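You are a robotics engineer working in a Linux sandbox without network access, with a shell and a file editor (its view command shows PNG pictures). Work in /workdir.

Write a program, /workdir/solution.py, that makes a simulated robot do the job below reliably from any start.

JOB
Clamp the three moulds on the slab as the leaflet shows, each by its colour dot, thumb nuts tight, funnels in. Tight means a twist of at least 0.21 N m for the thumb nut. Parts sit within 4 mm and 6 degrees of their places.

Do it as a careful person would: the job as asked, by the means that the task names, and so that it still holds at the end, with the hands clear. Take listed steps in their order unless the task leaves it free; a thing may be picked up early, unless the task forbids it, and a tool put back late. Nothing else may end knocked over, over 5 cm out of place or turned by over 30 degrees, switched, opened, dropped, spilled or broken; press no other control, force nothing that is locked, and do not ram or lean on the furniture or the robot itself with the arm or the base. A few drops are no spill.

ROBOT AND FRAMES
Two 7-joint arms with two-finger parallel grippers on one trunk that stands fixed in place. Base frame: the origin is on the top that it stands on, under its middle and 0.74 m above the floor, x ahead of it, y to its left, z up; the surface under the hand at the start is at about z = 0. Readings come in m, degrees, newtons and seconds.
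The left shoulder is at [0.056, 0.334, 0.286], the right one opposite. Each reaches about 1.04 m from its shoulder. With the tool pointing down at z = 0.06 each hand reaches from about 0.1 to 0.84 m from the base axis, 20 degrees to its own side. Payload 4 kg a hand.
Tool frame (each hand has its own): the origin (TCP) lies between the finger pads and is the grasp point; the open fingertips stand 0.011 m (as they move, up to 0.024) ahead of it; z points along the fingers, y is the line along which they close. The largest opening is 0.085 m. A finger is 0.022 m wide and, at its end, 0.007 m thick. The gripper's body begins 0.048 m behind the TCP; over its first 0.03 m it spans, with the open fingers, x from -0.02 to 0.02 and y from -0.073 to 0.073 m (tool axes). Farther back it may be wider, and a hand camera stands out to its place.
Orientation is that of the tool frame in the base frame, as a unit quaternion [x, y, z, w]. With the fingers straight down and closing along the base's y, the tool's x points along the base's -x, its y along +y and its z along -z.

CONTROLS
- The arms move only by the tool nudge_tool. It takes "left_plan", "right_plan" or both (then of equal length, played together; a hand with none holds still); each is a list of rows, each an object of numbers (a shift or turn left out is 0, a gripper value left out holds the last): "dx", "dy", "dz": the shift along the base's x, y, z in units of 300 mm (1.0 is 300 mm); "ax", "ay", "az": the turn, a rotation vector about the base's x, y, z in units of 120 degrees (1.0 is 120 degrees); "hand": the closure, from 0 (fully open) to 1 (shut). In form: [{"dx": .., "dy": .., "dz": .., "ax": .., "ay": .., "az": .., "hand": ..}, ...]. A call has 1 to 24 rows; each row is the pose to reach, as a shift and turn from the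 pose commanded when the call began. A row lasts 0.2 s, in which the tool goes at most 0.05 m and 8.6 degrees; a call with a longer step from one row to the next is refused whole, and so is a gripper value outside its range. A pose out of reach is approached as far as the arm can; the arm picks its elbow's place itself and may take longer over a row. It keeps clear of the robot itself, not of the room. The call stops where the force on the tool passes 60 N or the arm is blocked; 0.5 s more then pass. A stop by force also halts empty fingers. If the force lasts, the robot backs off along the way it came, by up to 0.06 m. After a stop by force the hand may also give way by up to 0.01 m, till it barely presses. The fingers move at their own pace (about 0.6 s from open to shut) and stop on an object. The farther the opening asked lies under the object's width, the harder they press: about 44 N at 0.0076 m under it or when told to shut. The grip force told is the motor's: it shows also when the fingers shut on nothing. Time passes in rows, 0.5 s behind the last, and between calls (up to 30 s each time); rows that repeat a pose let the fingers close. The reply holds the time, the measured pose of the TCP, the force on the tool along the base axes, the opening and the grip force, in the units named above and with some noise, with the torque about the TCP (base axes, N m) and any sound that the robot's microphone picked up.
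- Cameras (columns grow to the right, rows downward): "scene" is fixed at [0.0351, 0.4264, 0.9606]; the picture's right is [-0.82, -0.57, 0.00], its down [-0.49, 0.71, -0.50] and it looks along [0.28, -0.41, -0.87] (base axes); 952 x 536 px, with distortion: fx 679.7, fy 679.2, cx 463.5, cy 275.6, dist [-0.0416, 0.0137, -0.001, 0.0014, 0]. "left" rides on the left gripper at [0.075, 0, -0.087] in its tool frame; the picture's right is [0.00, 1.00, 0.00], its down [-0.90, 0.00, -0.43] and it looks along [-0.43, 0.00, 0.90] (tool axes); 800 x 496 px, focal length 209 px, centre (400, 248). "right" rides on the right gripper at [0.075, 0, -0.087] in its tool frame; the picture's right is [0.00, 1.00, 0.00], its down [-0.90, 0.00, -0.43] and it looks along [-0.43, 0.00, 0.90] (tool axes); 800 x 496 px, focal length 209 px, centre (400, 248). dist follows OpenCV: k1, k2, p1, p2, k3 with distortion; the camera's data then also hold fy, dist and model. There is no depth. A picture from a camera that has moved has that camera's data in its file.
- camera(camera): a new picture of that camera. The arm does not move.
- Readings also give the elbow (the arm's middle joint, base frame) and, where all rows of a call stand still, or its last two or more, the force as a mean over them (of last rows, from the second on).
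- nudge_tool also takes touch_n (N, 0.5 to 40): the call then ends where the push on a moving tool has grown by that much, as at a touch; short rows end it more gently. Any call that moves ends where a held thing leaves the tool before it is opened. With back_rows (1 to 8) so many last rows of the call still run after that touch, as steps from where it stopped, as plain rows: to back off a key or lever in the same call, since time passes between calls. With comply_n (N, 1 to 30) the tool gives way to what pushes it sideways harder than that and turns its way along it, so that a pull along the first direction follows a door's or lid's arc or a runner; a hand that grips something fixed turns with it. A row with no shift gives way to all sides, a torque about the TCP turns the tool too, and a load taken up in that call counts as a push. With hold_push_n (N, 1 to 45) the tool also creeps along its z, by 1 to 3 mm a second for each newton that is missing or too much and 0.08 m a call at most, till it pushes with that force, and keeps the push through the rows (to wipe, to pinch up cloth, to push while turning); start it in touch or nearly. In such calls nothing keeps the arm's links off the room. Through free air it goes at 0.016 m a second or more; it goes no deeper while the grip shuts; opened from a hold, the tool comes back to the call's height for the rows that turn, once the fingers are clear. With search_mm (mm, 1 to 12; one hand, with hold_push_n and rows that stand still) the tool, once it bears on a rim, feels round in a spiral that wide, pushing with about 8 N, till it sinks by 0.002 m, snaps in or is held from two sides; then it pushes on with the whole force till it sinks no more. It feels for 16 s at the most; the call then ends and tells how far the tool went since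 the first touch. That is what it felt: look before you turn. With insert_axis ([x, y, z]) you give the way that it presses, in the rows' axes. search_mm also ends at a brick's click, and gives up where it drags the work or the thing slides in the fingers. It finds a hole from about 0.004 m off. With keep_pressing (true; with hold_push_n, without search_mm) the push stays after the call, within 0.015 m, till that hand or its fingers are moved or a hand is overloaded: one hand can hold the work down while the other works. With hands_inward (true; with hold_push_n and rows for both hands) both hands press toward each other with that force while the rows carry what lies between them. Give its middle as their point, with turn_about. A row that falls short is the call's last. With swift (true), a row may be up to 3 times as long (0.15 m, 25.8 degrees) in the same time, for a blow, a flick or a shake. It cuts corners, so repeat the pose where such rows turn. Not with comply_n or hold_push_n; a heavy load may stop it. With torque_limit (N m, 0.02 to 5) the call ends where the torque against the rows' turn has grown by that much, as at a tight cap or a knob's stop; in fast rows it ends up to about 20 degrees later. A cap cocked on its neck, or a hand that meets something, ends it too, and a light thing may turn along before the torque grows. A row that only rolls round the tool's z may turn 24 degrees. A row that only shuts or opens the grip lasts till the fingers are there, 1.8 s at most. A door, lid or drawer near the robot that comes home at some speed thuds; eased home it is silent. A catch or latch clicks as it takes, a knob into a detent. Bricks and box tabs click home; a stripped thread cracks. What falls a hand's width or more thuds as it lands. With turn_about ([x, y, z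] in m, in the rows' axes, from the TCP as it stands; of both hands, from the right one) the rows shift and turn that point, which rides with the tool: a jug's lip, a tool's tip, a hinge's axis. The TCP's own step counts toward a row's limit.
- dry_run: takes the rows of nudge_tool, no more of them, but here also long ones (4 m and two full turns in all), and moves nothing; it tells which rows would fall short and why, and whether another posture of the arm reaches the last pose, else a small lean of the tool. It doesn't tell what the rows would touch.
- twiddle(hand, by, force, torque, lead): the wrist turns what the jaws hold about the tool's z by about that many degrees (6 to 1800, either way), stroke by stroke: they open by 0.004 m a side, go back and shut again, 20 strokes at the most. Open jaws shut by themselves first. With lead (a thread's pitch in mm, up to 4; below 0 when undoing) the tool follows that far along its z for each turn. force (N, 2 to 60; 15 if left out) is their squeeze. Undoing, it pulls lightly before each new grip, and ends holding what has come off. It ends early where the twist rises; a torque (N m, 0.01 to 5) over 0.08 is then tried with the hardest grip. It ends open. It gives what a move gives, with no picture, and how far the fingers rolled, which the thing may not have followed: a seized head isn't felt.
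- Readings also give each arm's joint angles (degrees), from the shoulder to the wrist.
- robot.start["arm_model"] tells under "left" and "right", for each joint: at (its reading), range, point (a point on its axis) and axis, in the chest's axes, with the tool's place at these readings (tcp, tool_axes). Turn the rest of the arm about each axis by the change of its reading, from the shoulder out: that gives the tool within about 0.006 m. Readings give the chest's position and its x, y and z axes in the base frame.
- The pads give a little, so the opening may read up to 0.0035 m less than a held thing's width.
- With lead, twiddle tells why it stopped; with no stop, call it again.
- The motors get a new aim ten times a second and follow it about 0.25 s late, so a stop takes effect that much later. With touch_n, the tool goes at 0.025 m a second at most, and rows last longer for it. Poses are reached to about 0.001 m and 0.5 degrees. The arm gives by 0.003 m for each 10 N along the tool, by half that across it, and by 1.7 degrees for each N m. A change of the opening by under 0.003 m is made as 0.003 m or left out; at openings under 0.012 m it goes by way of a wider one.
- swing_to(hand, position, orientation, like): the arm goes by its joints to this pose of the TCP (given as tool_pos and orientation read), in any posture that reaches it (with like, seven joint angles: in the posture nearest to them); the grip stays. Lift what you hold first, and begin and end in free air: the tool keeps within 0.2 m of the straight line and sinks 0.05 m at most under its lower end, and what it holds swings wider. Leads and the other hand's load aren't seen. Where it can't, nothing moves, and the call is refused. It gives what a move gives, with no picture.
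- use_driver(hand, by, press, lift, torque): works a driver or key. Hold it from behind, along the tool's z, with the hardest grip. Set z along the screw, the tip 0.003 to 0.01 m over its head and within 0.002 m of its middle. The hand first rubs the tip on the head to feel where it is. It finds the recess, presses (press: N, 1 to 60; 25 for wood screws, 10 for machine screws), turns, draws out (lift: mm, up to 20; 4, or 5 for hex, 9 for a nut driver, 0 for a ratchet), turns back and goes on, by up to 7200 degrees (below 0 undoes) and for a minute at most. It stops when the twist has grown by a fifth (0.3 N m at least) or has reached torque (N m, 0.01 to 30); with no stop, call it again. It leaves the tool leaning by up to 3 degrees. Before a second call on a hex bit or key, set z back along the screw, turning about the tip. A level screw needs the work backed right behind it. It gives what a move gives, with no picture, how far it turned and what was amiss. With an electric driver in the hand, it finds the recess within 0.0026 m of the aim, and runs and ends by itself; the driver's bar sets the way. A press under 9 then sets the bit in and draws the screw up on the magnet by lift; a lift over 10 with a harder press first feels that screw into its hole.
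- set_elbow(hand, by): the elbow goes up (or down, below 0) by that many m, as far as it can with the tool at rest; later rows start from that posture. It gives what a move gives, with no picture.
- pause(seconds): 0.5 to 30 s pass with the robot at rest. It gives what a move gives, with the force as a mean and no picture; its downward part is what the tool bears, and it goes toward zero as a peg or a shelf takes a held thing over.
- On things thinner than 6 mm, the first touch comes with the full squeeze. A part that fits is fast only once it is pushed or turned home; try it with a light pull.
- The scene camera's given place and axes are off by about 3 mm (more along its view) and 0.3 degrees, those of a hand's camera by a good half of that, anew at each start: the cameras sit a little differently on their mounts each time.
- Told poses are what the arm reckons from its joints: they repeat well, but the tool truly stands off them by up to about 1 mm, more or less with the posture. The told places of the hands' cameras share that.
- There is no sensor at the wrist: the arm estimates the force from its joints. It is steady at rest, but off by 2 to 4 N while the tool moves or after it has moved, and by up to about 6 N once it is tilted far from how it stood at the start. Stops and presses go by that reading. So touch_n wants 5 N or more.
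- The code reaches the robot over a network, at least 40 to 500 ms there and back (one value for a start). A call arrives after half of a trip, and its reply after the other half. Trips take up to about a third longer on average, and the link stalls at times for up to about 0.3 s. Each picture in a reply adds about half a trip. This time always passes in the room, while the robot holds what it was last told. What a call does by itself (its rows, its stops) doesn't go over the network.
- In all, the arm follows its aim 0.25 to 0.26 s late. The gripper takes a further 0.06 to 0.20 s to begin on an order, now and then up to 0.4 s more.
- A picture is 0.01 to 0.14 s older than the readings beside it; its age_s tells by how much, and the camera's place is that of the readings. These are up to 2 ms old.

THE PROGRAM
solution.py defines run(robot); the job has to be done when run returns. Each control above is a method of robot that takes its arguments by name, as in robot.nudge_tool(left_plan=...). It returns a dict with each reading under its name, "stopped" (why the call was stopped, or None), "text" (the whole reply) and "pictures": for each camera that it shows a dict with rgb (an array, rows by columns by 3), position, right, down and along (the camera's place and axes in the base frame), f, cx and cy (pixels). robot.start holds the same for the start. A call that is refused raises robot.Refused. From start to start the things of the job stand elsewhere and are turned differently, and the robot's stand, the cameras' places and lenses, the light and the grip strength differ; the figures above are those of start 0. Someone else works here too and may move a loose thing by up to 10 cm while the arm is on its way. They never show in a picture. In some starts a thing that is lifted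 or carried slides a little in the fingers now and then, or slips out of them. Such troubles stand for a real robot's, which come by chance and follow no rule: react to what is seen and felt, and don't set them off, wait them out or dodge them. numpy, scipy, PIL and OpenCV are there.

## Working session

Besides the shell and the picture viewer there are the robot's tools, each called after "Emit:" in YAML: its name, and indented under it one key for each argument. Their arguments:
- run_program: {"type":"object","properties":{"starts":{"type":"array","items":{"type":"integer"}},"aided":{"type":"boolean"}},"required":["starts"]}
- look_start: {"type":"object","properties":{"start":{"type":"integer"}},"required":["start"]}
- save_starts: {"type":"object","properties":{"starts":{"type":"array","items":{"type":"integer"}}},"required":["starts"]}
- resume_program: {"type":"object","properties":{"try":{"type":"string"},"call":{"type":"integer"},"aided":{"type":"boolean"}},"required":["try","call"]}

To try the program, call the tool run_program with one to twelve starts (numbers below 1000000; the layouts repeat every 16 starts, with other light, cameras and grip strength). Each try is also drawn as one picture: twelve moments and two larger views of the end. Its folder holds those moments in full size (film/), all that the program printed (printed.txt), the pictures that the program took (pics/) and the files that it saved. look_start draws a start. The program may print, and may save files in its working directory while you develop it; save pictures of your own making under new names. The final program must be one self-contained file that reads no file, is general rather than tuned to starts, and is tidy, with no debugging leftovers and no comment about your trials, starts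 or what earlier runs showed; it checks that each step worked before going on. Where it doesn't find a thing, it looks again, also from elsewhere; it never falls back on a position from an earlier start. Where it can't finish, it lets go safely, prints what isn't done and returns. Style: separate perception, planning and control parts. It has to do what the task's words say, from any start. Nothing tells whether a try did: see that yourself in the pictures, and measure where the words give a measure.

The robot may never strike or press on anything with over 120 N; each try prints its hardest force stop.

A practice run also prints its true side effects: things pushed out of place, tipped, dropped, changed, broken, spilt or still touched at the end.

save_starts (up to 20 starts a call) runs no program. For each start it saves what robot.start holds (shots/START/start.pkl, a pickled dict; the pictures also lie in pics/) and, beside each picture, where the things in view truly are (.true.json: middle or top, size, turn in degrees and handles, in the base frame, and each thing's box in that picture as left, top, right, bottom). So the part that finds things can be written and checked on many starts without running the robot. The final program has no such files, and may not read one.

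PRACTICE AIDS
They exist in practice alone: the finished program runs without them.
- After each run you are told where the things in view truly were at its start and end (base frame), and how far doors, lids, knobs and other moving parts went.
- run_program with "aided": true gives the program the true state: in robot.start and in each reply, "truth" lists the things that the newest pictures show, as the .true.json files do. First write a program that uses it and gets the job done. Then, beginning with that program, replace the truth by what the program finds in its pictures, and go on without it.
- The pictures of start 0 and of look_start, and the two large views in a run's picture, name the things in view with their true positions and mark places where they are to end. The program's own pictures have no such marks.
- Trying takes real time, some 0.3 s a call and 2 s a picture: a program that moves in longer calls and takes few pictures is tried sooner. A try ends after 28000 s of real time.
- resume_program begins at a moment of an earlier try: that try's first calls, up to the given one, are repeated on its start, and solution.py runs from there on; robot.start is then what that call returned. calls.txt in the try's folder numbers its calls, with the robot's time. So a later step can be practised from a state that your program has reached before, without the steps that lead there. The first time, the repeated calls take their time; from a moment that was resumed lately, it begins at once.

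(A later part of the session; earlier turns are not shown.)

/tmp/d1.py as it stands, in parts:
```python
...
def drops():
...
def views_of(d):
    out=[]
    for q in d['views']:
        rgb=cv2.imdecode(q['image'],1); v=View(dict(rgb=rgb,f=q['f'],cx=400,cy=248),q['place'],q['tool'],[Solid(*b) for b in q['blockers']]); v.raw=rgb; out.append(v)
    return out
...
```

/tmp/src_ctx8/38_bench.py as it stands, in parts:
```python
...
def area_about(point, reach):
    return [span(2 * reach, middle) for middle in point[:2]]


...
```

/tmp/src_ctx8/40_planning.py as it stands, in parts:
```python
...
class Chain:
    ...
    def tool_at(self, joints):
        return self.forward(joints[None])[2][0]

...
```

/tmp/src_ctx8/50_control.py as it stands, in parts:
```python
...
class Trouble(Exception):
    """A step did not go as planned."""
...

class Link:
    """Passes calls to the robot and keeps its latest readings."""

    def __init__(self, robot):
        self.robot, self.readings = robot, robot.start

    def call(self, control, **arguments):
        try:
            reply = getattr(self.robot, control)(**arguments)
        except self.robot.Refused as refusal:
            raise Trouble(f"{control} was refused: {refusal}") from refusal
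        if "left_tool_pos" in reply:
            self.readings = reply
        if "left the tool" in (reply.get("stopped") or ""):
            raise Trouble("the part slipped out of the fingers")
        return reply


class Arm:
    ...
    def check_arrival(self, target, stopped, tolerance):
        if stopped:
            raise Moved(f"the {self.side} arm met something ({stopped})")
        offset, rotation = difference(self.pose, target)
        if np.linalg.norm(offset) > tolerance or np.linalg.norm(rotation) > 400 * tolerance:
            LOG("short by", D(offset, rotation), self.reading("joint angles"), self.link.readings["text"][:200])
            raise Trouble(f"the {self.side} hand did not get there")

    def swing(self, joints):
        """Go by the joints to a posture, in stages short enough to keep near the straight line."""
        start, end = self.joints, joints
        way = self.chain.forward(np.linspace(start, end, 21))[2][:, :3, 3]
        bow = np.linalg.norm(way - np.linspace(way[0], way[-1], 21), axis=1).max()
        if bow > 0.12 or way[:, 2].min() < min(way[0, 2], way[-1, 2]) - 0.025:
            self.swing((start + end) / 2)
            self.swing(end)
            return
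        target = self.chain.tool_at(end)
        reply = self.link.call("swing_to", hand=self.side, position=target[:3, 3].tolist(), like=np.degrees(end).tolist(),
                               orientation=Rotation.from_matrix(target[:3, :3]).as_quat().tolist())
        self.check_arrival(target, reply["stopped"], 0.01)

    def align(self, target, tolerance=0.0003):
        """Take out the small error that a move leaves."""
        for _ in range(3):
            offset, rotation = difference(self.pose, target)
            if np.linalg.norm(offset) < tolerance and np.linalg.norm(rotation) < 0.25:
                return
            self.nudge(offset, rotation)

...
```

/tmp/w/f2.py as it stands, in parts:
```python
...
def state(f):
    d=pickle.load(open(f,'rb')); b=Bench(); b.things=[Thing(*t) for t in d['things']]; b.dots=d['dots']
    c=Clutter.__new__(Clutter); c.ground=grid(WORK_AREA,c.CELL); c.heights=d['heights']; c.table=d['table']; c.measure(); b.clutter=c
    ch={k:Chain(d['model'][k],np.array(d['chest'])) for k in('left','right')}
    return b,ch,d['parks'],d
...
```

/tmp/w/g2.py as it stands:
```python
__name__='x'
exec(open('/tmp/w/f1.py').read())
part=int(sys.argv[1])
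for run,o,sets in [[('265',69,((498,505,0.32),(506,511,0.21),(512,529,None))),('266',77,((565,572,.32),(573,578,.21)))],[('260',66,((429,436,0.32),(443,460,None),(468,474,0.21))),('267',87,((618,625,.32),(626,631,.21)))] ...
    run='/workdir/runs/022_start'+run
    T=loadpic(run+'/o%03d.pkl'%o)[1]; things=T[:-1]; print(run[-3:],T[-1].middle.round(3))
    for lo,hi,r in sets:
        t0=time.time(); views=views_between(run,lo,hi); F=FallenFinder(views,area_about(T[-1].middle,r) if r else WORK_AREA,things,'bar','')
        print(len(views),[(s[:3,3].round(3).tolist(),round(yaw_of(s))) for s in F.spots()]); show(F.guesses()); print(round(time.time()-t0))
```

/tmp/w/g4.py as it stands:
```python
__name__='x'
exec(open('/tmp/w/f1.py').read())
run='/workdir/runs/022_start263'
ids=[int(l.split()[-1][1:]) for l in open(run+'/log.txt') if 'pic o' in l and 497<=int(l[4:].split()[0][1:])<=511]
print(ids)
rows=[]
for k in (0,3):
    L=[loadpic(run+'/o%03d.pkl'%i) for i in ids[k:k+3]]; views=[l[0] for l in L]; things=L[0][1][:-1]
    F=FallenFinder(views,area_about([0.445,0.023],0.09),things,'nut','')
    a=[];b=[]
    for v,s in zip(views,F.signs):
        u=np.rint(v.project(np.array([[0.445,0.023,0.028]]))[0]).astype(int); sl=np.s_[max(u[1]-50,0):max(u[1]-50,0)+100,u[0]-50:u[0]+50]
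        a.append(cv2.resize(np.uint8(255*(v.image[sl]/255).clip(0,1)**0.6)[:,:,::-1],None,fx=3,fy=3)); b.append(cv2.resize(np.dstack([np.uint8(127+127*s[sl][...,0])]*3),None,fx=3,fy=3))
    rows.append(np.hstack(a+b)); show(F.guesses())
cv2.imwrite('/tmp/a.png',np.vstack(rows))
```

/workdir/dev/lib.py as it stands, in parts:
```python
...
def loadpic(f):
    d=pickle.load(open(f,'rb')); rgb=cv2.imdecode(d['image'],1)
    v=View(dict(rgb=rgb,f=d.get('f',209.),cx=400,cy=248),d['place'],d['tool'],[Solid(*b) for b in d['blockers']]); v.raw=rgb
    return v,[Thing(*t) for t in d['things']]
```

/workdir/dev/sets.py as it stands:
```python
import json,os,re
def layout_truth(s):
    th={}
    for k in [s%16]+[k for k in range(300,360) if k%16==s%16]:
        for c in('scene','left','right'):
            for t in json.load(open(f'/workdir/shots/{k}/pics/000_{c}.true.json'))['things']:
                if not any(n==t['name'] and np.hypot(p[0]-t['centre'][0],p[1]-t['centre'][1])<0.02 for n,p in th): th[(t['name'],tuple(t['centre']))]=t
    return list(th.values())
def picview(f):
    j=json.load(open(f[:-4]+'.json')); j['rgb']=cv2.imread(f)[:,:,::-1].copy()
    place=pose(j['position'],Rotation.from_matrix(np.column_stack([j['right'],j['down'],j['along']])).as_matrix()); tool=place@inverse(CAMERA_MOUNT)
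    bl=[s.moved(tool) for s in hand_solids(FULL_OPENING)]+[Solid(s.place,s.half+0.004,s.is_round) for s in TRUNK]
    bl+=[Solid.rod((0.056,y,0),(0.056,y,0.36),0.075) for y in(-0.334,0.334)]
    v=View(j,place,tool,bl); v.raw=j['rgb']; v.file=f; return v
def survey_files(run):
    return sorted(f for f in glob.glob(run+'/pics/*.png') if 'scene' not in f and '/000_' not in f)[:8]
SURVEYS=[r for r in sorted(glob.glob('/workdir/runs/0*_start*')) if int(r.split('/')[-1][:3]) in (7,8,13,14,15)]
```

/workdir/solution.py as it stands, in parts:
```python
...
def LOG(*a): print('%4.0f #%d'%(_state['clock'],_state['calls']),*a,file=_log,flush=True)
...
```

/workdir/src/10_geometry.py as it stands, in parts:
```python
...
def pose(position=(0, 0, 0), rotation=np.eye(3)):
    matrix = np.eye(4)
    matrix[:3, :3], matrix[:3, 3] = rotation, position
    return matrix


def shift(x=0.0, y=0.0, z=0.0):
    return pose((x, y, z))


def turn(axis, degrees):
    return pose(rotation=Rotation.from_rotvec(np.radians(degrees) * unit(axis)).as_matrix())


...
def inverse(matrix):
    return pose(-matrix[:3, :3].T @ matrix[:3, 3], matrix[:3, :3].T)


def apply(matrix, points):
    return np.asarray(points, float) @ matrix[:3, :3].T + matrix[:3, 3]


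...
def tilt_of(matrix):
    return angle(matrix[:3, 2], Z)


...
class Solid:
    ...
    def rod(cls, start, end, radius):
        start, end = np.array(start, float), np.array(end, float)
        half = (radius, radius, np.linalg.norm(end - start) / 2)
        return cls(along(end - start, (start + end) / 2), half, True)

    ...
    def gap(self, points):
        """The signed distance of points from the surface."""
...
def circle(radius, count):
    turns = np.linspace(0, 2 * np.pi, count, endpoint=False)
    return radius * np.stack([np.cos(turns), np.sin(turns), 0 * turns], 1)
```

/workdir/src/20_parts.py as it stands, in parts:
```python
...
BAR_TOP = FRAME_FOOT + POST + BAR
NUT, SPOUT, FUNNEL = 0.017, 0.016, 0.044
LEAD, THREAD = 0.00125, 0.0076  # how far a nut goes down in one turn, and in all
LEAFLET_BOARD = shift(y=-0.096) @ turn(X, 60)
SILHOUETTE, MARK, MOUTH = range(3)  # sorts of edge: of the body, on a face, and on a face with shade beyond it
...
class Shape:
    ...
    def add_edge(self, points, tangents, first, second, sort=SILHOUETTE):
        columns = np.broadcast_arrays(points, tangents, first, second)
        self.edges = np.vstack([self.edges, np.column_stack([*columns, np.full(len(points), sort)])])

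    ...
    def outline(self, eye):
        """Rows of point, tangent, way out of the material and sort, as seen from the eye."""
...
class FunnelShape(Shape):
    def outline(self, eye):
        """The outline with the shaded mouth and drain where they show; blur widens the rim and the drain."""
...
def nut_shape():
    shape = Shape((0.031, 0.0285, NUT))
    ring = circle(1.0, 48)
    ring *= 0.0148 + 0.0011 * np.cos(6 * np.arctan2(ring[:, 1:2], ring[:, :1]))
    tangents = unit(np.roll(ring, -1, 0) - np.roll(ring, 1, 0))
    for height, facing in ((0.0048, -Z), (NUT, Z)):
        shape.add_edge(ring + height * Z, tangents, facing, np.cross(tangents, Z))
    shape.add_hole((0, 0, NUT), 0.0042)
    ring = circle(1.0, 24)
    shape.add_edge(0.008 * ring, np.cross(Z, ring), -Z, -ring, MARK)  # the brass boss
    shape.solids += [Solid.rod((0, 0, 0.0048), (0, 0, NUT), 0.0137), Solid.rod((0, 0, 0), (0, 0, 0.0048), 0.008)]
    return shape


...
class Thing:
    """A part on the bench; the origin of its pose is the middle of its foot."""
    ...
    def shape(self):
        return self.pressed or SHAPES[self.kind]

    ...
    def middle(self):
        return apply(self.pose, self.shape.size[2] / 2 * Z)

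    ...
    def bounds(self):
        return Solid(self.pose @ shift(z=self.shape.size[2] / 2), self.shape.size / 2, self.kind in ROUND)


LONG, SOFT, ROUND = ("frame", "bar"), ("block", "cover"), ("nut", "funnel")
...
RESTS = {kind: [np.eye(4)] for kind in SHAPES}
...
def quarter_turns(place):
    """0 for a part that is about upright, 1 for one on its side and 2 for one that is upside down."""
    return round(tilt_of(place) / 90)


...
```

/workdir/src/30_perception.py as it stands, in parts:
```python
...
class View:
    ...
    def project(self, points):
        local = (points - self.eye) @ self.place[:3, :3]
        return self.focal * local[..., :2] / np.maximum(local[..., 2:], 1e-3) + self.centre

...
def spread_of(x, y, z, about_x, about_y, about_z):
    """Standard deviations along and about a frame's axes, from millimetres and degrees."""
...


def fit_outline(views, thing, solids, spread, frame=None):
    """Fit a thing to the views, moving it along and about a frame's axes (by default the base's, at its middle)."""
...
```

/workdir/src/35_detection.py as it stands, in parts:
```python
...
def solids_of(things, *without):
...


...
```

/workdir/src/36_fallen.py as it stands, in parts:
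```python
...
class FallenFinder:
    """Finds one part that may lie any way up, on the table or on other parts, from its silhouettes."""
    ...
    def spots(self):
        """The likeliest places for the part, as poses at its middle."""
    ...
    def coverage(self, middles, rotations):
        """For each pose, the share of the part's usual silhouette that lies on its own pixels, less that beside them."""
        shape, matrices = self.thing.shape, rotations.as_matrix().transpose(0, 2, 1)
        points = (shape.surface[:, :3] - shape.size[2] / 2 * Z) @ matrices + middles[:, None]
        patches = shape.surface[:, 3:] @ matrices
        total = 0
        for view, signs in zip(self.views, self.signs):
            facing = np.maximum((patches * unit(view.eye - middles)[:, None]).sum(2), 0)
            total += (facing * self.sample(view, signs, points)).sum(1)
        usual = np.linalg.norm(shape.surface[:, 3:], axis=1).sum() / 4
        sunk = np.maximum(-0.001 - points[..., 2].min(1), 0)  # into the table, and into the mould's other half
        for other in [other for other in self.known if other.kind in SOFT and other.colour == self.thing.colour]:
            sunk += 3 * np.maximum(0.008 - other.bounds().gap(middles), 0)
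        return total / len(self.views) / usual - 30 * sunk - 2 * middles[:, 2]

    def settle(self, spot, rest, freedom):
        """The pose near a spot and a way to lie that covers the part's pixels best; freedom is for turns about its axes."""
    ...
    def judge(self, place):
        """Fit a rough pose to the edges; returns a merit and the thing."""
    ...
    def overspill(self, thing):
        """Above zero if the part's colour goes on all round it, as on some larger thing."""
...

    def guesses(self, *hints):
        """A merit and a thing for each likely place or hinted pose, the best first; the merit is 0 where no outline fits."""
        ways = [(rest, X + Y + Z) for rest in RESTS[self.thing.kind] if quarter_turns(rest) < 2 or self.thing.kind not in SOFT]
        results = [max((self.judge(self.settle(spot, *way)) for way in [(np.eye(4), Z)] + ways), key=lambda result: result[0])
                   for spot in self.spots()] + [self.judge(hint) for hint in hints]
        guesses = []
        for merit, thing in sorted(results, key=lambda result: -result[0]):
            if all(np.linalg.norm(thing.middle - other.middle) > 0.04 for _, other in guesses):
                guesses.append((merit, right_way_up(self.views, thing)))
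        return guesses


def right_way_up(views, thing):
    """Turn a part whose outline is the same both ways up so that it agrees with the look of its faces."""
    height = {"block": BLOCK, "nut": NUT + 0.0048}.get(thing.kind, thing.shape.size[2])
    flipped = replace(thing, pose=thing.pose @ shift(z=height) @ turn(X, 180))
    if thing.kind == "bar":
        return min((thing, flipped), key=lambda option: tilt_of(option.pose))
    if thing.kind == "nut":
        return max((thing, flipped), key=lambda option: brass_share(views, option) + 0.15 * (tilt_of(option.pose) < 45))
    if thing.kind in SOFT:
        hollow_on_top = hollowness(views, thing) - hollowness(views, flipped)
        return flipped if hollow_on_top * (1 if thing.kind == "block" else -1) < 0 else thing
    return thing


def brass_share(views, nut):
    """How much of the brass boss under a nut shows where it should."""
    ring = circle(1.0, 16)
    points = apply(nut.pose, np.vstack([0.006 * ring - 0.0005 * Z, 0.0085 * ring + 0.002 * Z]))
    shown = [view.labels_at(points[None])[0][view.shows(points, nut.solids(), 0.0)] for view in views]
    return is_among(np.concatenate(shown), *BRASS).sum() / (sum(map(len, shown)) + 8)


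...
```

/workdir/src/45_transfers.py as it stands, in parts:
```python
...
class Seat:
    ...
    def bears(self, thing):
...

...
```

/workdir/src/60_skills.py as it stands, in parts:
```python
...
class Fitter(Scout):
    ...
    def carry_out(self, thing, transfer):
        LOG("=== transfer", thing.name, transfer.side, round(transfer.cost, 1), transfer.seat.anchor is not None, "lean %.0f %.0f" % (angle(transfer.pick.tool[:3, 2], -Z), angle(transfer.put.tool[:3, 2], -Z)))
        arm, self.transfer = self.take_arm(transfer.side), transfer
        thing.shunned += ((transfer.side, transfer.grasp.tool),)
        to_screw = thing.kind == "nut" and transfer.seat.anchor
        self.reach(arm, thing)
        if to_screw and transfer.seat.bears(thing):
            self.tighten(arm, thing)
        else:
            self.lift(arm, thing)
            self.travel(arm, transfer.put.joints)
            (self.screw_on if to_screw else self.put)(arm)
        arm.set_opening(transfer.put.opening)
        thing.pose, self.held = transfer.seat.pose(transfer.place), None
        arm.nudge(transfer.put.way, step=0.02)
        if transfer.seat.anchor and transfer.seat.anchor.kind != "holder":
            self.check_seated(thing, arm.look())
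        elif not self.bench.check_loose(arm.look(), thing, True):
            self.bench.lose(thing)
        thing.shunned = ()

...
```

```bash
cd /workdir; cat > /tmp/w/g5.py <<'E'
import sys
__name__='x'
exec(open('/tmp/d1.py').read()); exec(open('/workdir/dev/sets.py').read())
cases=[]
run='/workdir/runs/022_start263'
for k in (69,72):
    L=[loadpic(run+'/o%03d.pkl'%i) for i in range(k,k+3)]; cases.append(([l[0] for l in L],L[0][1][:-1],np.array([0.446,0.0235,0.030])))
for d in drops():
    if '%s.%d'%(d['run'],d['i']) in('182.4','183.3'): cases.append((views_of(d),list(d['known']),np.array(d['true']['centre'])))
rows=[]
for views,things,c in cases:
    F=FallenFinder(views,area_about(c,0.09),things,'nut','')
    print(c.round(3),[s[:3,3].round(3).tolist() for s in F.spots()])
    best=None
    for yaw in (0,20,40):
        t=Thing('nut',pose(c)@turn(Z,yaw)@turn(X,180)@shift(z=-NUT/2)); fit=fit_outline(views,t,solids_of(things),spread_of(2,2,1,3,3,10)); t.pose=fit.pose
        print('  ',round(fit.agreement,2),fit.points,F.coverage(t.middle[None],Rotation.from_matrix(t.pose[None,:3,:3])).round(2),round(float(F.overspill(t)),2),t.middle.round(3),round(tilt_of(t.pose)))
    a=[];b=[]
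    for v,s in list(zip(views,F.signs))[:3]:
        u=np.clip(np.rint(v.project(c[None])[0]).astype(int),30,(769,465)); sl=np.s_[u[1]-30:u[1]+30,u[0]-30:u[0]+30]
        im=cv2.resize(np.uint8(255*(v.image[sl]/255).clip(0,1)**0.6)[:,:,::-1],None,fx=5,fy=5)
        P=apply(t.pose,t.shape.outline(apply(inverse(t.pose),v.eye))[:,:3])
        for q in v.project(P): cv2.circle(im,tuple(((q-u+30.5)*5).astype(int).tolist()),1,(0,0,255),-1)
        a.append(im); b.append(cv2.resize(np.dstack([np.uint8(127+127*s[sl][...,0])]*3),None,fx=5,fy=5))
    while len(a)<3: a.append(0*a[0]); b.append(0*b[0])
    rows.append(np.hstack(a+b))
cv2.imwrite('/tmp/a.png',np.vstack(rows))
E
python3 /tmp/w/g5.py
```

```text
[0.446 0.024 0.03 ] [[0.428, 0.022, 0.032], [0.456, 0.022, 0.052], [0.376, 0.01, 0.022], [0.472, 0.018, 0.102], [0.424, 0.01, 0.102]]
   0.58 103 [0.27] -0.17 [0.444 0.023 0.03 ] 180
   0.52 83 [0.27] -0.18 [0.444 0.024 0.03 ] 180
   0.62 99 [0.26] -0.17 [0.444 0.023 0.03 ] 179
[0.446 0.024 0.03 ] [[0.444, 0.026, 0.022], [0.416, 0.014, 0.022], [0.488, 0.026, 0.092], [0.4, 0.066, 0.092]]
   0.54 114 [0.28] -0.38 [0.448 0.024 0.029] 178
   0.56 118 [0.35] -0.39 [0.444 0.024 0.03 ] 179
   0.51 119 [0.35] -0.39 [0.444 0.024 0.03 ] 178
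[ 0.608 -0.369  0.009] [[0.61, -0.371, 0.012], [0.694, -0.371, 0.082], [0.694, -0.287, 0.082], [0.694, -0.323, 0.082], [0.666, -0.439, 0.012]]
   0.7 216 [0.83] -0.77 [ 0.607 -0.369  0.008] 176
   0.69 216 [0.84] -0.77 [ 0.607 -0.369  0.008] 176
   0.54 216 [0.9] -0.74 [ 0.608 -0.37   0.009] 176
[ 0.189 -0.501  0.009] [[0.195, -0.495, 0.012], [0.235, -0.563, 0.062], [0.223, -0.591, 0.032], [0.255, -0.591, 0.032], [0.271, -0.563, 0.062]]
   0.68 66 [0.09] -0.33 [ 0.19  -0.502  0.009] 179
   0.84 64 [0.09] -0.35 [ 0.189 -0.5    0.008] 179
   0.91 66 [0.09] -0.34 [ 0.189 -0.5    0.009] 178
```

View /tmp/a.png

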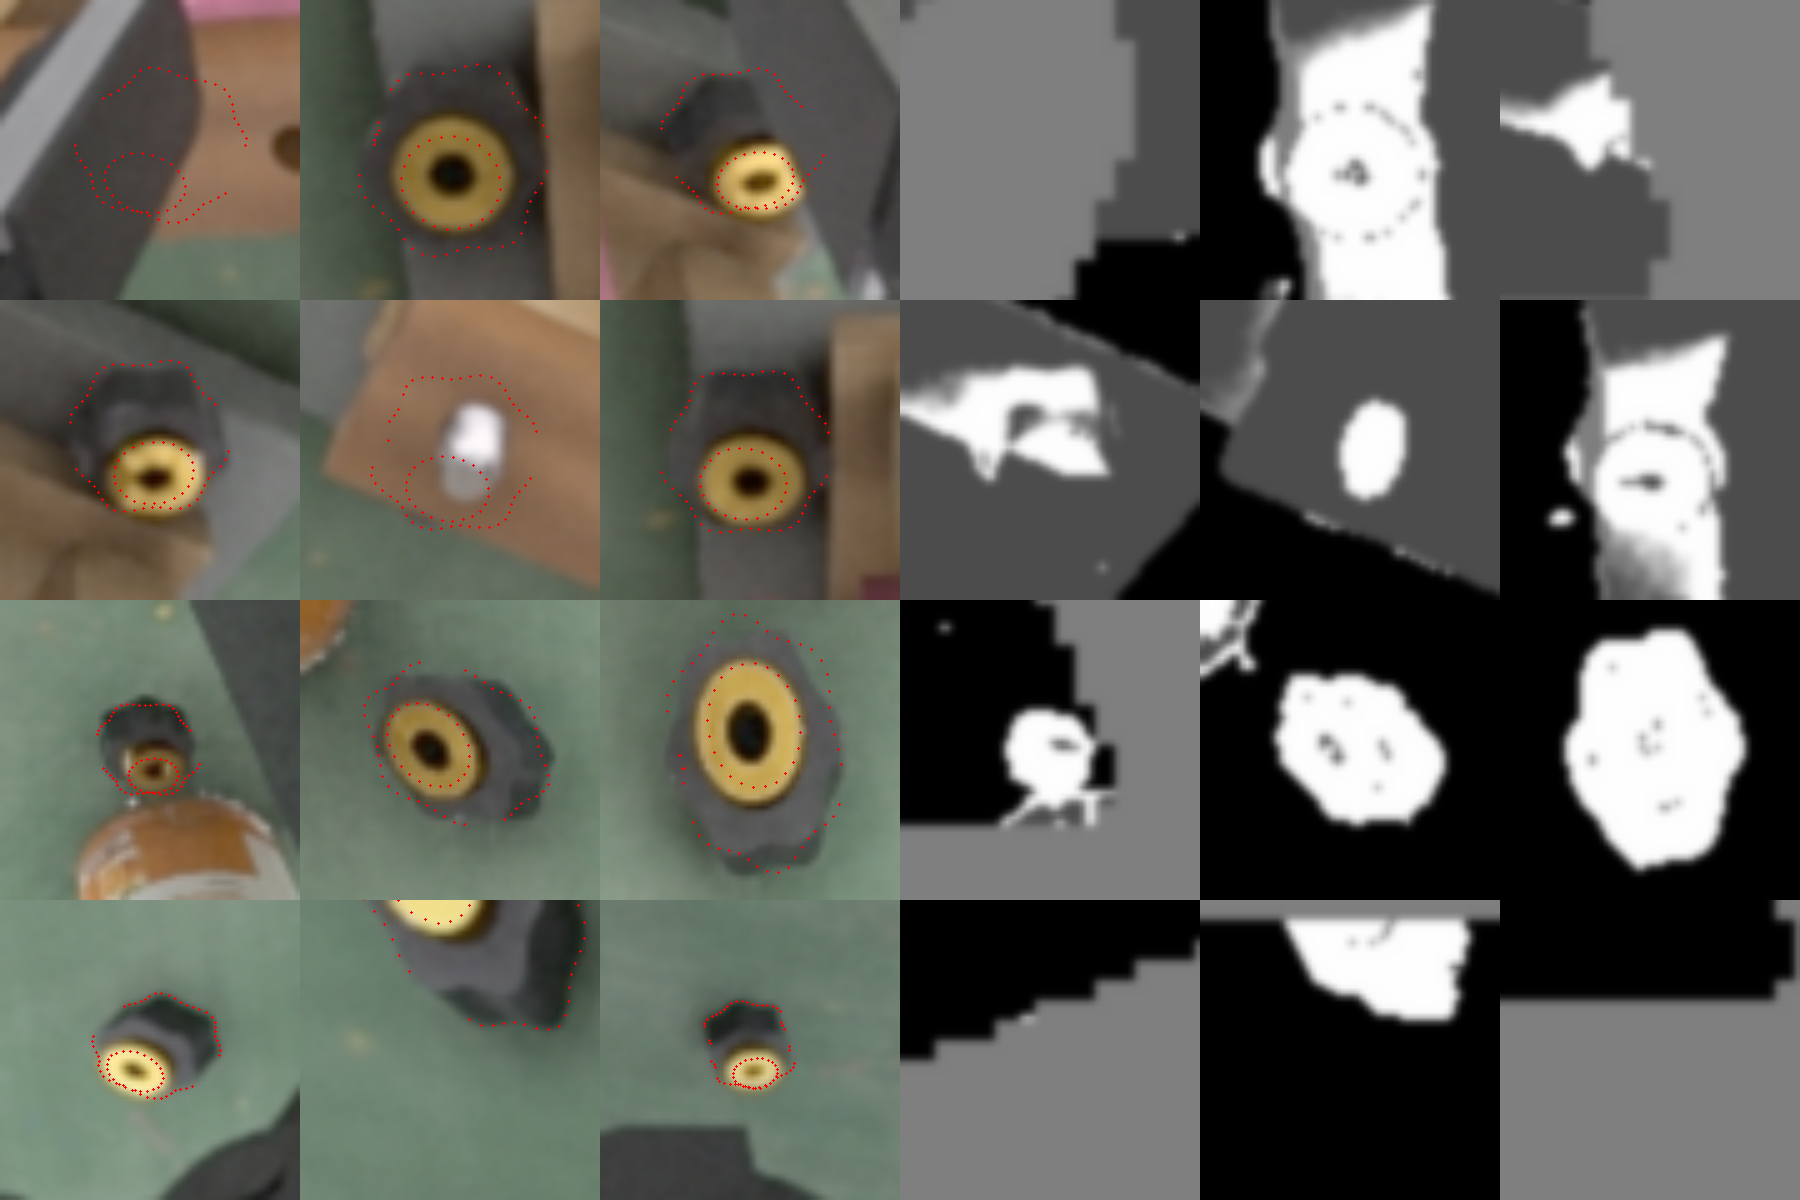

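```bash
cd /workdir; python3 - <<'E'
p='src/20_parts.py'; s=open(p).read()
s=s.replace("shape.add_edge(0.008 * ring, np.cross(Z, ring), -Z, -ring, MARK)  # the brass boss","shape.add_edge(BOSS * ring, np.cross(Z, ring), -Z, -ring, MARK)")
s=s.replace("Solid.rod((0, 0, 0), (0, 0, 0.0048), 0.008)","Solid.rod((0, 0, 0), (0, 0, 0.0048), BOSS)")
s=s.replace("NUT, SPOUT, FUNNEL = 0.017, 0.016, 0.044\n","NUT, SPOUT, FUNNEL = 0.017, 0.016, 0.044\nBOSS = 0.0098  # the radius of the brass foot of a nut\n")
open(p,'w').write(s)
p='src/36_fallen.py'; s=open(p).read()
old="[0.006 * ring - 0.0005 * Z, 0.0085 * ring + 0.002 * Z]"
assert old in s; open(p,'w').write(s.replace(old,"[0.007 * ring - 0.0005 * Z, (BOSS + 0.0005) * ring + 0.002 * Z]"))
E
python3 /tmp/w/g5.py; python3 /tmp/w/g4.py;  bash /tmp/two.sh /tmp/d3.py nut
```

```text
[0.446 0.024 0.03 ] [[0.428, 0.022, 0.032], [0.456, 0.022, 0.052], [0.376, 0.01, 0.022], [0.472, 0.018, 0.102], [0.424, 0.01, 0.102]]
   0.56 81 [0.3] -0.17 [0.446 0.023 0.03 ] 180
   0.73 78 [0.3] -0.17 [0.445 0.023 0.03 ] 179
   0.66 77 [0.3] -0.17 [0.446 0.023 0.03 ] 179
[0.446 0.024 0.03 ] [[0.444, 0.026, 0.022], [0.416, 0.014, 0.022], [0.488, 0.026, 0.092], [0.4, 0.066, 0.092]]
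   0.63 110 [0.36] -0.36 [0.446 0.023 0.03 ] 180
   0.73 103 [0.36] -0.36 [0.445 0.023 0.03 ] 179
   0.73 99 [0.36] -0.37 [0.445 0.023 0.03 ] 179
[ 0.608 -0.369  0.009] [[0.61, -0.371, 0.012], [0.694, -0.371, 0.082], [0.694, -0.287, 0.082], [0.694, -0.323, 0.082], [0.666, -0.439, 0.012]]
   0.78 211 [0.93] -0.76 [ 0.608 -0.369  0.007] 177
   0.78 213 [0.93] -0.77 [ 0.607 -0.369  0.008] 177
   0.59 212 [0.92] -0.78 [ 0.607 -0.369  0.009] 179
[ 0.189 -0.501  0.009] [[0.195, -0.495, 0.012], [0.235, -0.563, 0.062], [0.223, -0.591, 0.032], [0.255, -0.591, 0.032], [0.271, -0.563, 0.062]]
   0.64 70 [0.09] -0.33 [ 0.187 -0.501  0.009] 177
   0.88 67 [0.1] -0.34 [ 0.188 -0.5    0.009] 179
   0.86 70 [0.1] -0.34 [ 0.189 -0.5    0.009] 178
[69, 70, 71, 72, 73, 74]
[(0.0, [0.438, 0.025, 0.017], 177), (0.0, [0.365, 0.011, 0.019], 2), (0.0, [0.456, 0.024, 0.07], 177)]
[(np.float64(1.01), [0.448, 0.023, 0.027], 173), (0.0, [0.485, 0.019, 0.096], 173), (0.0, [0.395, 0.068, 0.1], 175)]
177.4 nut t0 err 2 4  4s [1.24]
180.4 nut t0 err 2 2  4s [1.9]
181.4 nut t0 err 2 7  3s [1.62]
182.4 nut t180 err 4 -66 BAD 4s [1.47]
183.4 nut t0 err 1 3  4s [1.82]
188.3 nut t0 err 1 6  1s [1.82]
190.4 nut t0 err 1 1  4s [1.93]
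191.4 nut t90 err 1 18 BAD 4s [1.42]
177.5 nut t0 err 2 2  4s [1.33, 0.91]
180.5 nut t0 err 1 2  4s [1.87]
181.5 nut t0 err 3 58 BAD 3s [1.52, 0.91]
182.5 nut t0 err 1 1  4s [1.32]
183.3 nut NONE t180 [0.0, 0.0, 0.0]
188.4 nut t90 err 2 0  4s [1.3]
190.3 nut t0 err 1 1  4s [1.91, 1.11]
```

```bash
cd /workdir; python3 - <<'E'
p='src/36_fallen.py'; s=open(p).read()
old=s[s.index("        sunk = np.maximum(-0.001"):s.index("        return total / len(self.views) / usual")]
new='''        sunk = np.maximum(-0.001 - points[..., 2].min(1), 0)  # into the table, the slab or the mould's other half
        for other in [other for other in self.known if other.kind == "slab" or other.colour == self.thing.colour != ""]:
            sunk += 3 * np.maximum(shape.size.min() / 3 - other.bounds().gap(middles), 0)
'''
s=s.replace(old,new)
old=s[s.index("        ways = [(rest, X + Y + Z)"):s.index("        guesses = []\n")]
new='''        rests = [rest for rest in RESTS[self.thing.kind] if quarter_turns(rest) < 2 or self.thing.kind not in SOFT]
        ways = [(rest, Z) for rest in (rests if self.thing.kind in ROUND else rests[:1])] + [(rest, X + Y + Z) for rest in rests]
        results = [max((self.judge(self.settle(spot, *way)) for way in ways), key=lambda result: result[0])
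                   for spot in self.spots()] + [self.judge(hint) for hint in hints]
'''
s=s.replace(old,new); open(p,'w').write(s)
E
python3 /tmp/w/g4.py;  bash /tmp/two.sh /tmp/d3.py nut funnel
```

```text
[69, 70, 71, 72, 73, 74]
[(np.float64(1.07), [0.444, 0.023, 0.026], 177), (0.0, [0.371, 0.018, 0.017], 2), (0.0, [0.456, 0.024, 0.07], 177)]
[(np.float64(1.14), [0.445, 0.023, 0.029], 171), (0.0, [0.485, 0.019, 0.096], 173), (0.0, [0.395, 0.068, 0.1], 175)]
177.4 nut t0 err 2 4  5s [1.24]
180.4 nut t0 err 2 2  6s [1.9]
180.6 funnel t65 err 43 -2 BAD 12s [1.43, 1.42]
181.4 nut t0 err 2 7  4s [1.62]
181.6 funnel t65 err 1 -1  11s [1.7]
182.4 nut t180 err 1 -3  6s [1.7]
182.6 funnel t65 err 1 2  11s [1.46]
183.4 nut t0 err 1 3  6s [1.82]
183.6 funnel t180 err 0 -1  11s [1.36]
188.3 nut t0 err 1 6  2s [1.82]
188.5 funnel t65 err 1 1  11s [1.0]
190.4 nut t0 err 1 1  6s [1.93]
191.4 nut t90 err 5 1  6s [1.43]
191.6 funnel t65 err 2 1  11s [1.79]
177.5 nut t0 err 2 2  5s [1.33, 0.91]
180.5 nut t0 err 1 2  6s [1.87]
180.7 funnel t65 err 1 -3  12s [1.61]
181.5 nut t0 err 3 58 BAD 4s [1.52, 0.91]
181.7 funnel t65 err 1 -0  11s [1.85]
182.5 nut t0 err 1 1  5s [1.32]
182.7 funnel t65 err 2 -1  11s [1.83, 0.84]
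183.3 nut NONE t180 [0.0, 0.0, 0.0]
183.5 funnel t180 err 1 -1  11s [1.86]
188.4 nut t90 err 2 0  5s [1.32]
188.6 funnel t180 err 1 -2  11s [1.41]
190.3 nut t0 err 1 1  5s [1.91, 1.11]
190.5 funnel t87 err 5 -19 BAD 11s [1.55]
191.5 funnel t107 err 2 2  11s [1.43]
```

```bash
cd /workdir; python3 - <<'E'
p='src/36_fallen.py'; s=open(p).read()
old='''        results = [max((self.judge(self.settle(spot, *way)) for way in ways), key=lambda result: result[0])
                   for spot in self.spots()] + [self.judge(hint) for hint in hints]
'''
new='''        results = [max((self.judge(self.settle(spot, *way)) for way in ways), key=lambda result: result[0] * (1 + 0.07 * lies_flat(result[1])))
                   for spot in self.spots()] + [self.judge(hint) for hint in hints]
'''
assert old in s; s=s.replace(old,new)
old='''def right_way_up(views'''
new='''def lies_flat(thing):
    """Whether a part is tilted as it would be on a level face."""
    return any(abs(tilt_of(thing.pose) - tilt_of(rest)) < 10 for rest in RESTS[thing.kind])


def right_way_up(views'''
s=s.replace(old,new,1); open(p,'w').write(s)
p='src/60_skills.py'; s=open(p).read()
old="        if to_screw and transfer.seat.bears(thing):\n"
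assert old in s; s=s.replace(old,"        if to_screw and transfer.seat.bears(thing) and tilt_of(thing.pose) < 25:\n"); open(p,'w').write(s)
E
bash /tmp/two.sh /tmp/d3.py nut;  bash /tmp/w/two.sh /tmp/w/g2.py; cat > /tmp/w/g6.py <<'E'
__name__='x'
exec(open('/tmp/w/f2.py').read())
for f in ('263/s003','267/s003','267/s004'):
    b,ch,parks,d=state('/workdir/runs/022_start%s.pkl'%f); tag,side,j,(q,a)=d['tag']
    print(f,side,'from',q,'\n   like',np.round(a['like'],1),np.round(a['position'],3),'\n  final',np.degrees(j).round(1),'now',ch[side].tool_at(np.radians(q))[:3,3].round(3),ch[side].tool_at(np.radians(q))[:3,2].round(2),ch[side].tool_at(np.radians(a['like']))[:3,2].round(2),d['held'],d['openings'],{k:np.degrees(v).round() for k,v in d['joints'].items()})
print(np.degrees(ch['left'].limits).round())
E
python3 /tmp/w/g6.py; sed -n 1,22p runs/022_start263/log.txt | cut -c1-200;  sed -n 1,26p runs/022_start267/log.txt | cut -c1-200
```

```text
177.4 nut t0 err 2 4  5s [1.24]
180.4 nut t0 err 2 2  5s [1.9]
181.4 nut t0 err 2 7  4s [1.62]
182.4 nut t180 err 1 -3  5s [1.7]
183.4 nut t0 err 1 3  5s [1.82]
188.3 nut t0 err 1 6  2s [1.82]
190.4 nut t0 err 1 1  6s [1.93]
191.4 nut t90 err 5 1  5s [1.43]
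177.5 nut t0 err 2 2  5s [1.33, 0.91]
180.5 nut t0 err 1 2  5s [1.87]
181.5 nut t0 err 1 6  4s [1.49, 0.91]
182.5 nut t0 err 1 1  5s [1.32]
183.3 nut NONE t180 [0.0, 0.0, 0.0]
188.4 nut t90 err 2 0  5s [1.32]
190.3 nut t0 err 1 1  5s [1.91, 1.11]
265 [ 0.264 -0.017  0.073]
3 [([0.265, -0.007, 0.05], 80), ([0.265, -0.028, 0.05], 80), ([0.265, -0.019, 0.075], 88)]
[(np.float64(1.47), [0.264, -0.017, 0.075], 1)]
7
3 [([0.267, -0.02, 0.05], 88), ([0.264, -0.017, 0.075], 88)]
[(np.float64(1.4), [0.264, -0.016, 0.074], 0)]
5
8 [([0.243, -0.016, 0.008], 88), ([0.249, -0.016, 0.03], 88), ([0.255, -0.028, 0.05], 88), ([0.264, -0.016, 0.075], 88)]
[(0.0, [0.248, -0.015, 0.025], 0)]
21
266 [0.247 0.078 0.028]
3 [([0.251, 0.088, 0.008], 88), ([0.248, 0.079, 0.03], 88), ([0.245, 0.079, 0.05], 88), ([0.236, 0.079, 0.075], 88)]
[(np.float64(2.18), [0.248, 0.077, 0.027], 1)]
8
3 [([0.238, 0.075, 0.008], 88), ([0.25, 0.078, 0.03], 88), ([0.256, 0.078, 0.05], 88), ([0.271, 0.072, 0.075], 88)]
[(np.float64(1.65), [0.247, 0.078, 0.028], 0)]
8
260 [0.281 0.02  0.028]
3 [([0.282, 0.048, 0.05], 176), ([0.279, 0.048, 0.075], 176)]
[(np.float64(0.94), [0.279, 0.05, 0.087], 86)]
6
8 [([0.303, 0.056, 0.008], 176), ([0.294, 0.056, 0.03], 176), ([0.24, 0.059, 0.03], 176), ([0.288, 0.053, 0.05], 176), ([0.267, 0.056, 0.05], 176), ([0.282, 0.05, 0.075], 176)]
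[(0.0, [0.296, 0.058, 0.026], 3)]
27
3 [([0.284, 0.014, 0.008], 176), ([0.356, 0.008, 0.008], 176), ([0.278, 0.02, 0.03], 176), ([0.275, 0.023, 0.05], 0), ([0.323, 0.023, 0.05], 176), ([0.272, 0.02, 0.075], 8)]
[(np.float64(1.43), [0.281, 0.02, 0.029], 5), (np.float64(1.14), [0.34, 0.016, 0.028], 2)]
11
267 [0.414 0.2   0.028]
3 [([0.415, 0.204, 0.008], 92), ([0.415, 0.201, 0.03], 88), ([0.412, 0.198, 0.05], 92), ([0.409, 0.204, 0.075], 88)]
[(np.float64(1.86), [0.413, 0.201, 0.034], 8)]
8
3 [([0.417, 0.2, 0.03], 88), ([0.423, 0.194, 0.05], 92), ([0.444, 0.194, 0.075], 88)]
[(np.float64(1.56), [0.414, 0.2, 0.03], 1)]
6
263/s003 right from [75.3, 76.6, -10.7, 17.7, 52.1, 103.4, 70.0] 
   like [  48.3   24.4  -52.9  103.9   88.7   75.1 -113.5] [0.336 0.159 0.388] 
  final [  61.8   64.3  -35.7  116.5  119.3   88.3 -159.6] now [0.404 0.248 0.144] [ 0.58 -0.4  -0.71] [ 0.82  0.34 -0.45] 1 {'left': 0.0851, 'right': 0.0083} {'left': array([-47.,   4.,   6.,  98.,  -0.,  78., 143.]), 'right': array([ 75.,  77., -11.,  18.,  52., 103.,  70.])}
267/s003 right from [28.4, 51.9, 3.6, 66.3, -76.7, 47.6, 101.9] 
   like [ 26.5  59.    0.3  72.3 -67.1  46.6 -68.3] [0.594 0.166 0.088] 
  final [ 26.5  59.    0.3  72.3 -67.1  46.6 -68.3] now [0.651 0.207 0.241] [ 0.16  0.85 -0.5 ] [ 0.    0.74 -0.67] 1 {'left': 0.0853, 'right': 0.0084} {'left': array([-49.,   5.,   4.,  97.,  -0.,  78., 142.]), 'right': array([ 28.,  52.,   4.,  66., -77.,  48., 102.])}
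267/s004 right from [28.4, 51.9, 3.6, 66.3, -76.8, 47.6, 102.0] 
   like [ 26.   59.    0.4  72.7 -67.4  47.1 -67.3] [0.595 0.16  0.088] 
  final [ 26.   59.    0.4  72.7 -67.4  47.1 -67.3] now [0.651 0.208 0.242] [ 0.16  0.85 -0.5 ] [-0.    0.75 -0.67] 1 {'left': 0.0853, 'right': 0.0084} {'left': array([-49.,   5.,   4.,  97.,  -0.,  78., 142.]), 'right': array([ 28.,  52.,   4.,  66., -77.,  48., 102.])}
[[-175.  175.]
 [-126.  126.]
 [-175.  175.]
 [   2.  145.]
 [-175.  175.]
 [-117.  117.]
 [-175.  175.]]
  33 #18 stock: missing [] ['pink', 'blue', 'yellow']
  33 #18 INJECT roll True
  33 #18 === transfer frame right 15.4 False lean 45 63
  62 #25 mount right d[1.4 0.3 -0.3] r[0.0 0.0 -0.0] d[339.7 -33.5 -0.0] r[0.0 0.0 -173.3]
  70 #29 loose frame 1.00 397 0
  70 #29   pic o001
  70 #29 pick frame True d[-2.5 0.6 -0.0] r[-0.0 0.0 0.2]
  72 #31 loose frame 0.99 366 0
  72 #31   pic o002
  72 #31 pick frame True d[-2.5 0.1 0.0] r[-0.0 0.0 0.1]
  83 #41 gripped 0.0083 0.0088 31.9 [1.7, 0.2, 0.3]
  86 #44 in hand d[1.0 -0.1 0.5] r[-0.1 0.8 -0.3] agr 1.00 249 1 [0.05 0.11 0.06 0.04 0.11 0.03]
  86 #44   state s003 swing_to was refused: it found no way th
  86 #44 TROUBLE swing_to was refused: it found no way there; nothing moved
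 110 #51   stopped nudge_tool stopped in row 16 (right hand): the force on the tool changed by as much as was asked; the commanded pose now lies on the row's line, as far along as the tool got
 111 #52 DROPPED frame d[366.5 229.7 27.5] r[-51.7 125.7 22.0] 0.0205
 111 #52 LOST frame
 139 #63 mount left d[2.3 1.5 -0.4] r[-0.0 -0.1 -0.1] d[339.3 -32.0 -0.0] r[0.0 0.0 -173.5]
 159 #69 guesses [(np.float64(1.82), array([0.396, 0.218, 0.023]), 0)]
 190 #75 close look frame 1.63 [0.396 0.218 0.023] 0
 190 #75   pic o004
 190 #75   pic o005
  30 #19 stock: missing [] ['pink', 'blue', 'yellow']
  30 #19 INJECT roll True
  30 #19 === transfer frame right 11.8 False lean 60 48
  58 #26 mount right d[-1.1 0.7 -0.8] r[-0.1 -0.0 0.0] d[367.0 200.9 -0.0] r[-0.0 -0.0 -88.7]
  69 #30 loose frame 1.00 122 0
  69 #30   pic o001
  69 #30 pick frame True d[0.6 -4.3 -0.0] r[0.0 -0.0 0.1]
  70 #32 loose frame 0.96 235 0
  70 #32   pic o002
  70 #32 pick frame True d[0.8 -4.8 -0.0] r[0.0 0.0 0.1]
  81 #42 gripped 0.0084 0.0088 22.8 [-0.4, -1.1, -0.9]
  84 #45 in hand d[-0.7 0.3 -0.0] r[0.2 0.2 0.1] agr 0.99 293 1 [0.04 0.09 0.05 0.04 0.08 0.03]
  86 #46   state s003 swing_to was refused: it found no way th
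  86 #46 TROUBLE swing_to was refused: it found no way there; nothing moved
  88 #47   state s004 swing_to was refused: it found no way th
 109 #52   stopped nudge_tool stopped in row 18 (right hand): the force on the tool changed by as much as was asked; the commanded pose now lies on the row's line, as far along as the tool got
 110 #53 DROPPED frame d[650.6 208.6 23.9] r[-100.1 -83.5 -57.8] 0.0208
 110 #53 LOST frame
 134 #62 mount left d[0.6 -3.1 -1.2] r[-0.2 -0.0 -0.0] d[366.1 202.6 0.0] r[-0.0 0.0 -88.8]
 150 #68 guesses [(np.float64(1.85), array([0.623, 0.229, 0.023]), 0), (0.0, array([0.403, 0.272, 0.024]), 1)]
 192 #74 close look frame 1.87 [0.623 0.229 0.023] 0
 192 #74   pic o005
 192 #74   pic o006
 192 #74   pic o007
 192 #74 === transfer frame left 0.5 True lean 0 0
 226 #77 loose frame 0.95 420 0
```

```bash
cd /workdir; grep -l "refused" runs/*/log.txt; python3 - <<'E'
p='src/50_control.py'; s=open(p).read()
old=s[s.index("        if bow > 0.12 or"):s.index("    def align(self")]
new='''        if bow < 0.12 and way[:, 2].min() > min(way[0, 2], way[-1, 2]) - 0.025:
            target = self.chain.tool_at(end)
            try:
                reply = self.link.call("swing_to", hand=self.side, position=target[:3, 3].tolist(), like=np.degrees(end).tolist(),
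                                       orientation=Rotation.from_matrix(target[:3, :3]).as_quat().tolist())
                self.check_arrival(target, reply["stopped"], 0.01)
                return
            except Refusal:
                LOG("REFUSED", np.degrees(start).round(), np.degrees(end).round())
                if np.abs(end - start).max() < 0.6:
                    raise
        self.swing((start + end) / 2)
        self.swing(end)

'''
s=s.replace(old,new)
s=s.replace('''class Link:
''','''class Refusal(Trouble):
    """The robot would not carry out a call."""


class Link:
''',1).replace('raise Trouble(f"{control} was refused','raise Refusal(f"{control} was refused')
open(p,'w').write(s)
E
sed -i 's/fitter.plan(/fitter.advance(/' dev/inject.py; bash build.sh dev/inject.py; python3 dev/lint.py solution.py | grep -v "unused local"
```

```text
runs/014_start194/log.txt
runs/014_start195/log.txt
runs/022_start263/log.txt
runs/022_start267/log.txt
never used: ['_truth', 'run']
self/arm/bench attrs not defined: ['CARRY_HEIGHT', 'CELL', 'LEVELS', 'STEP', 'TALLEST']
```

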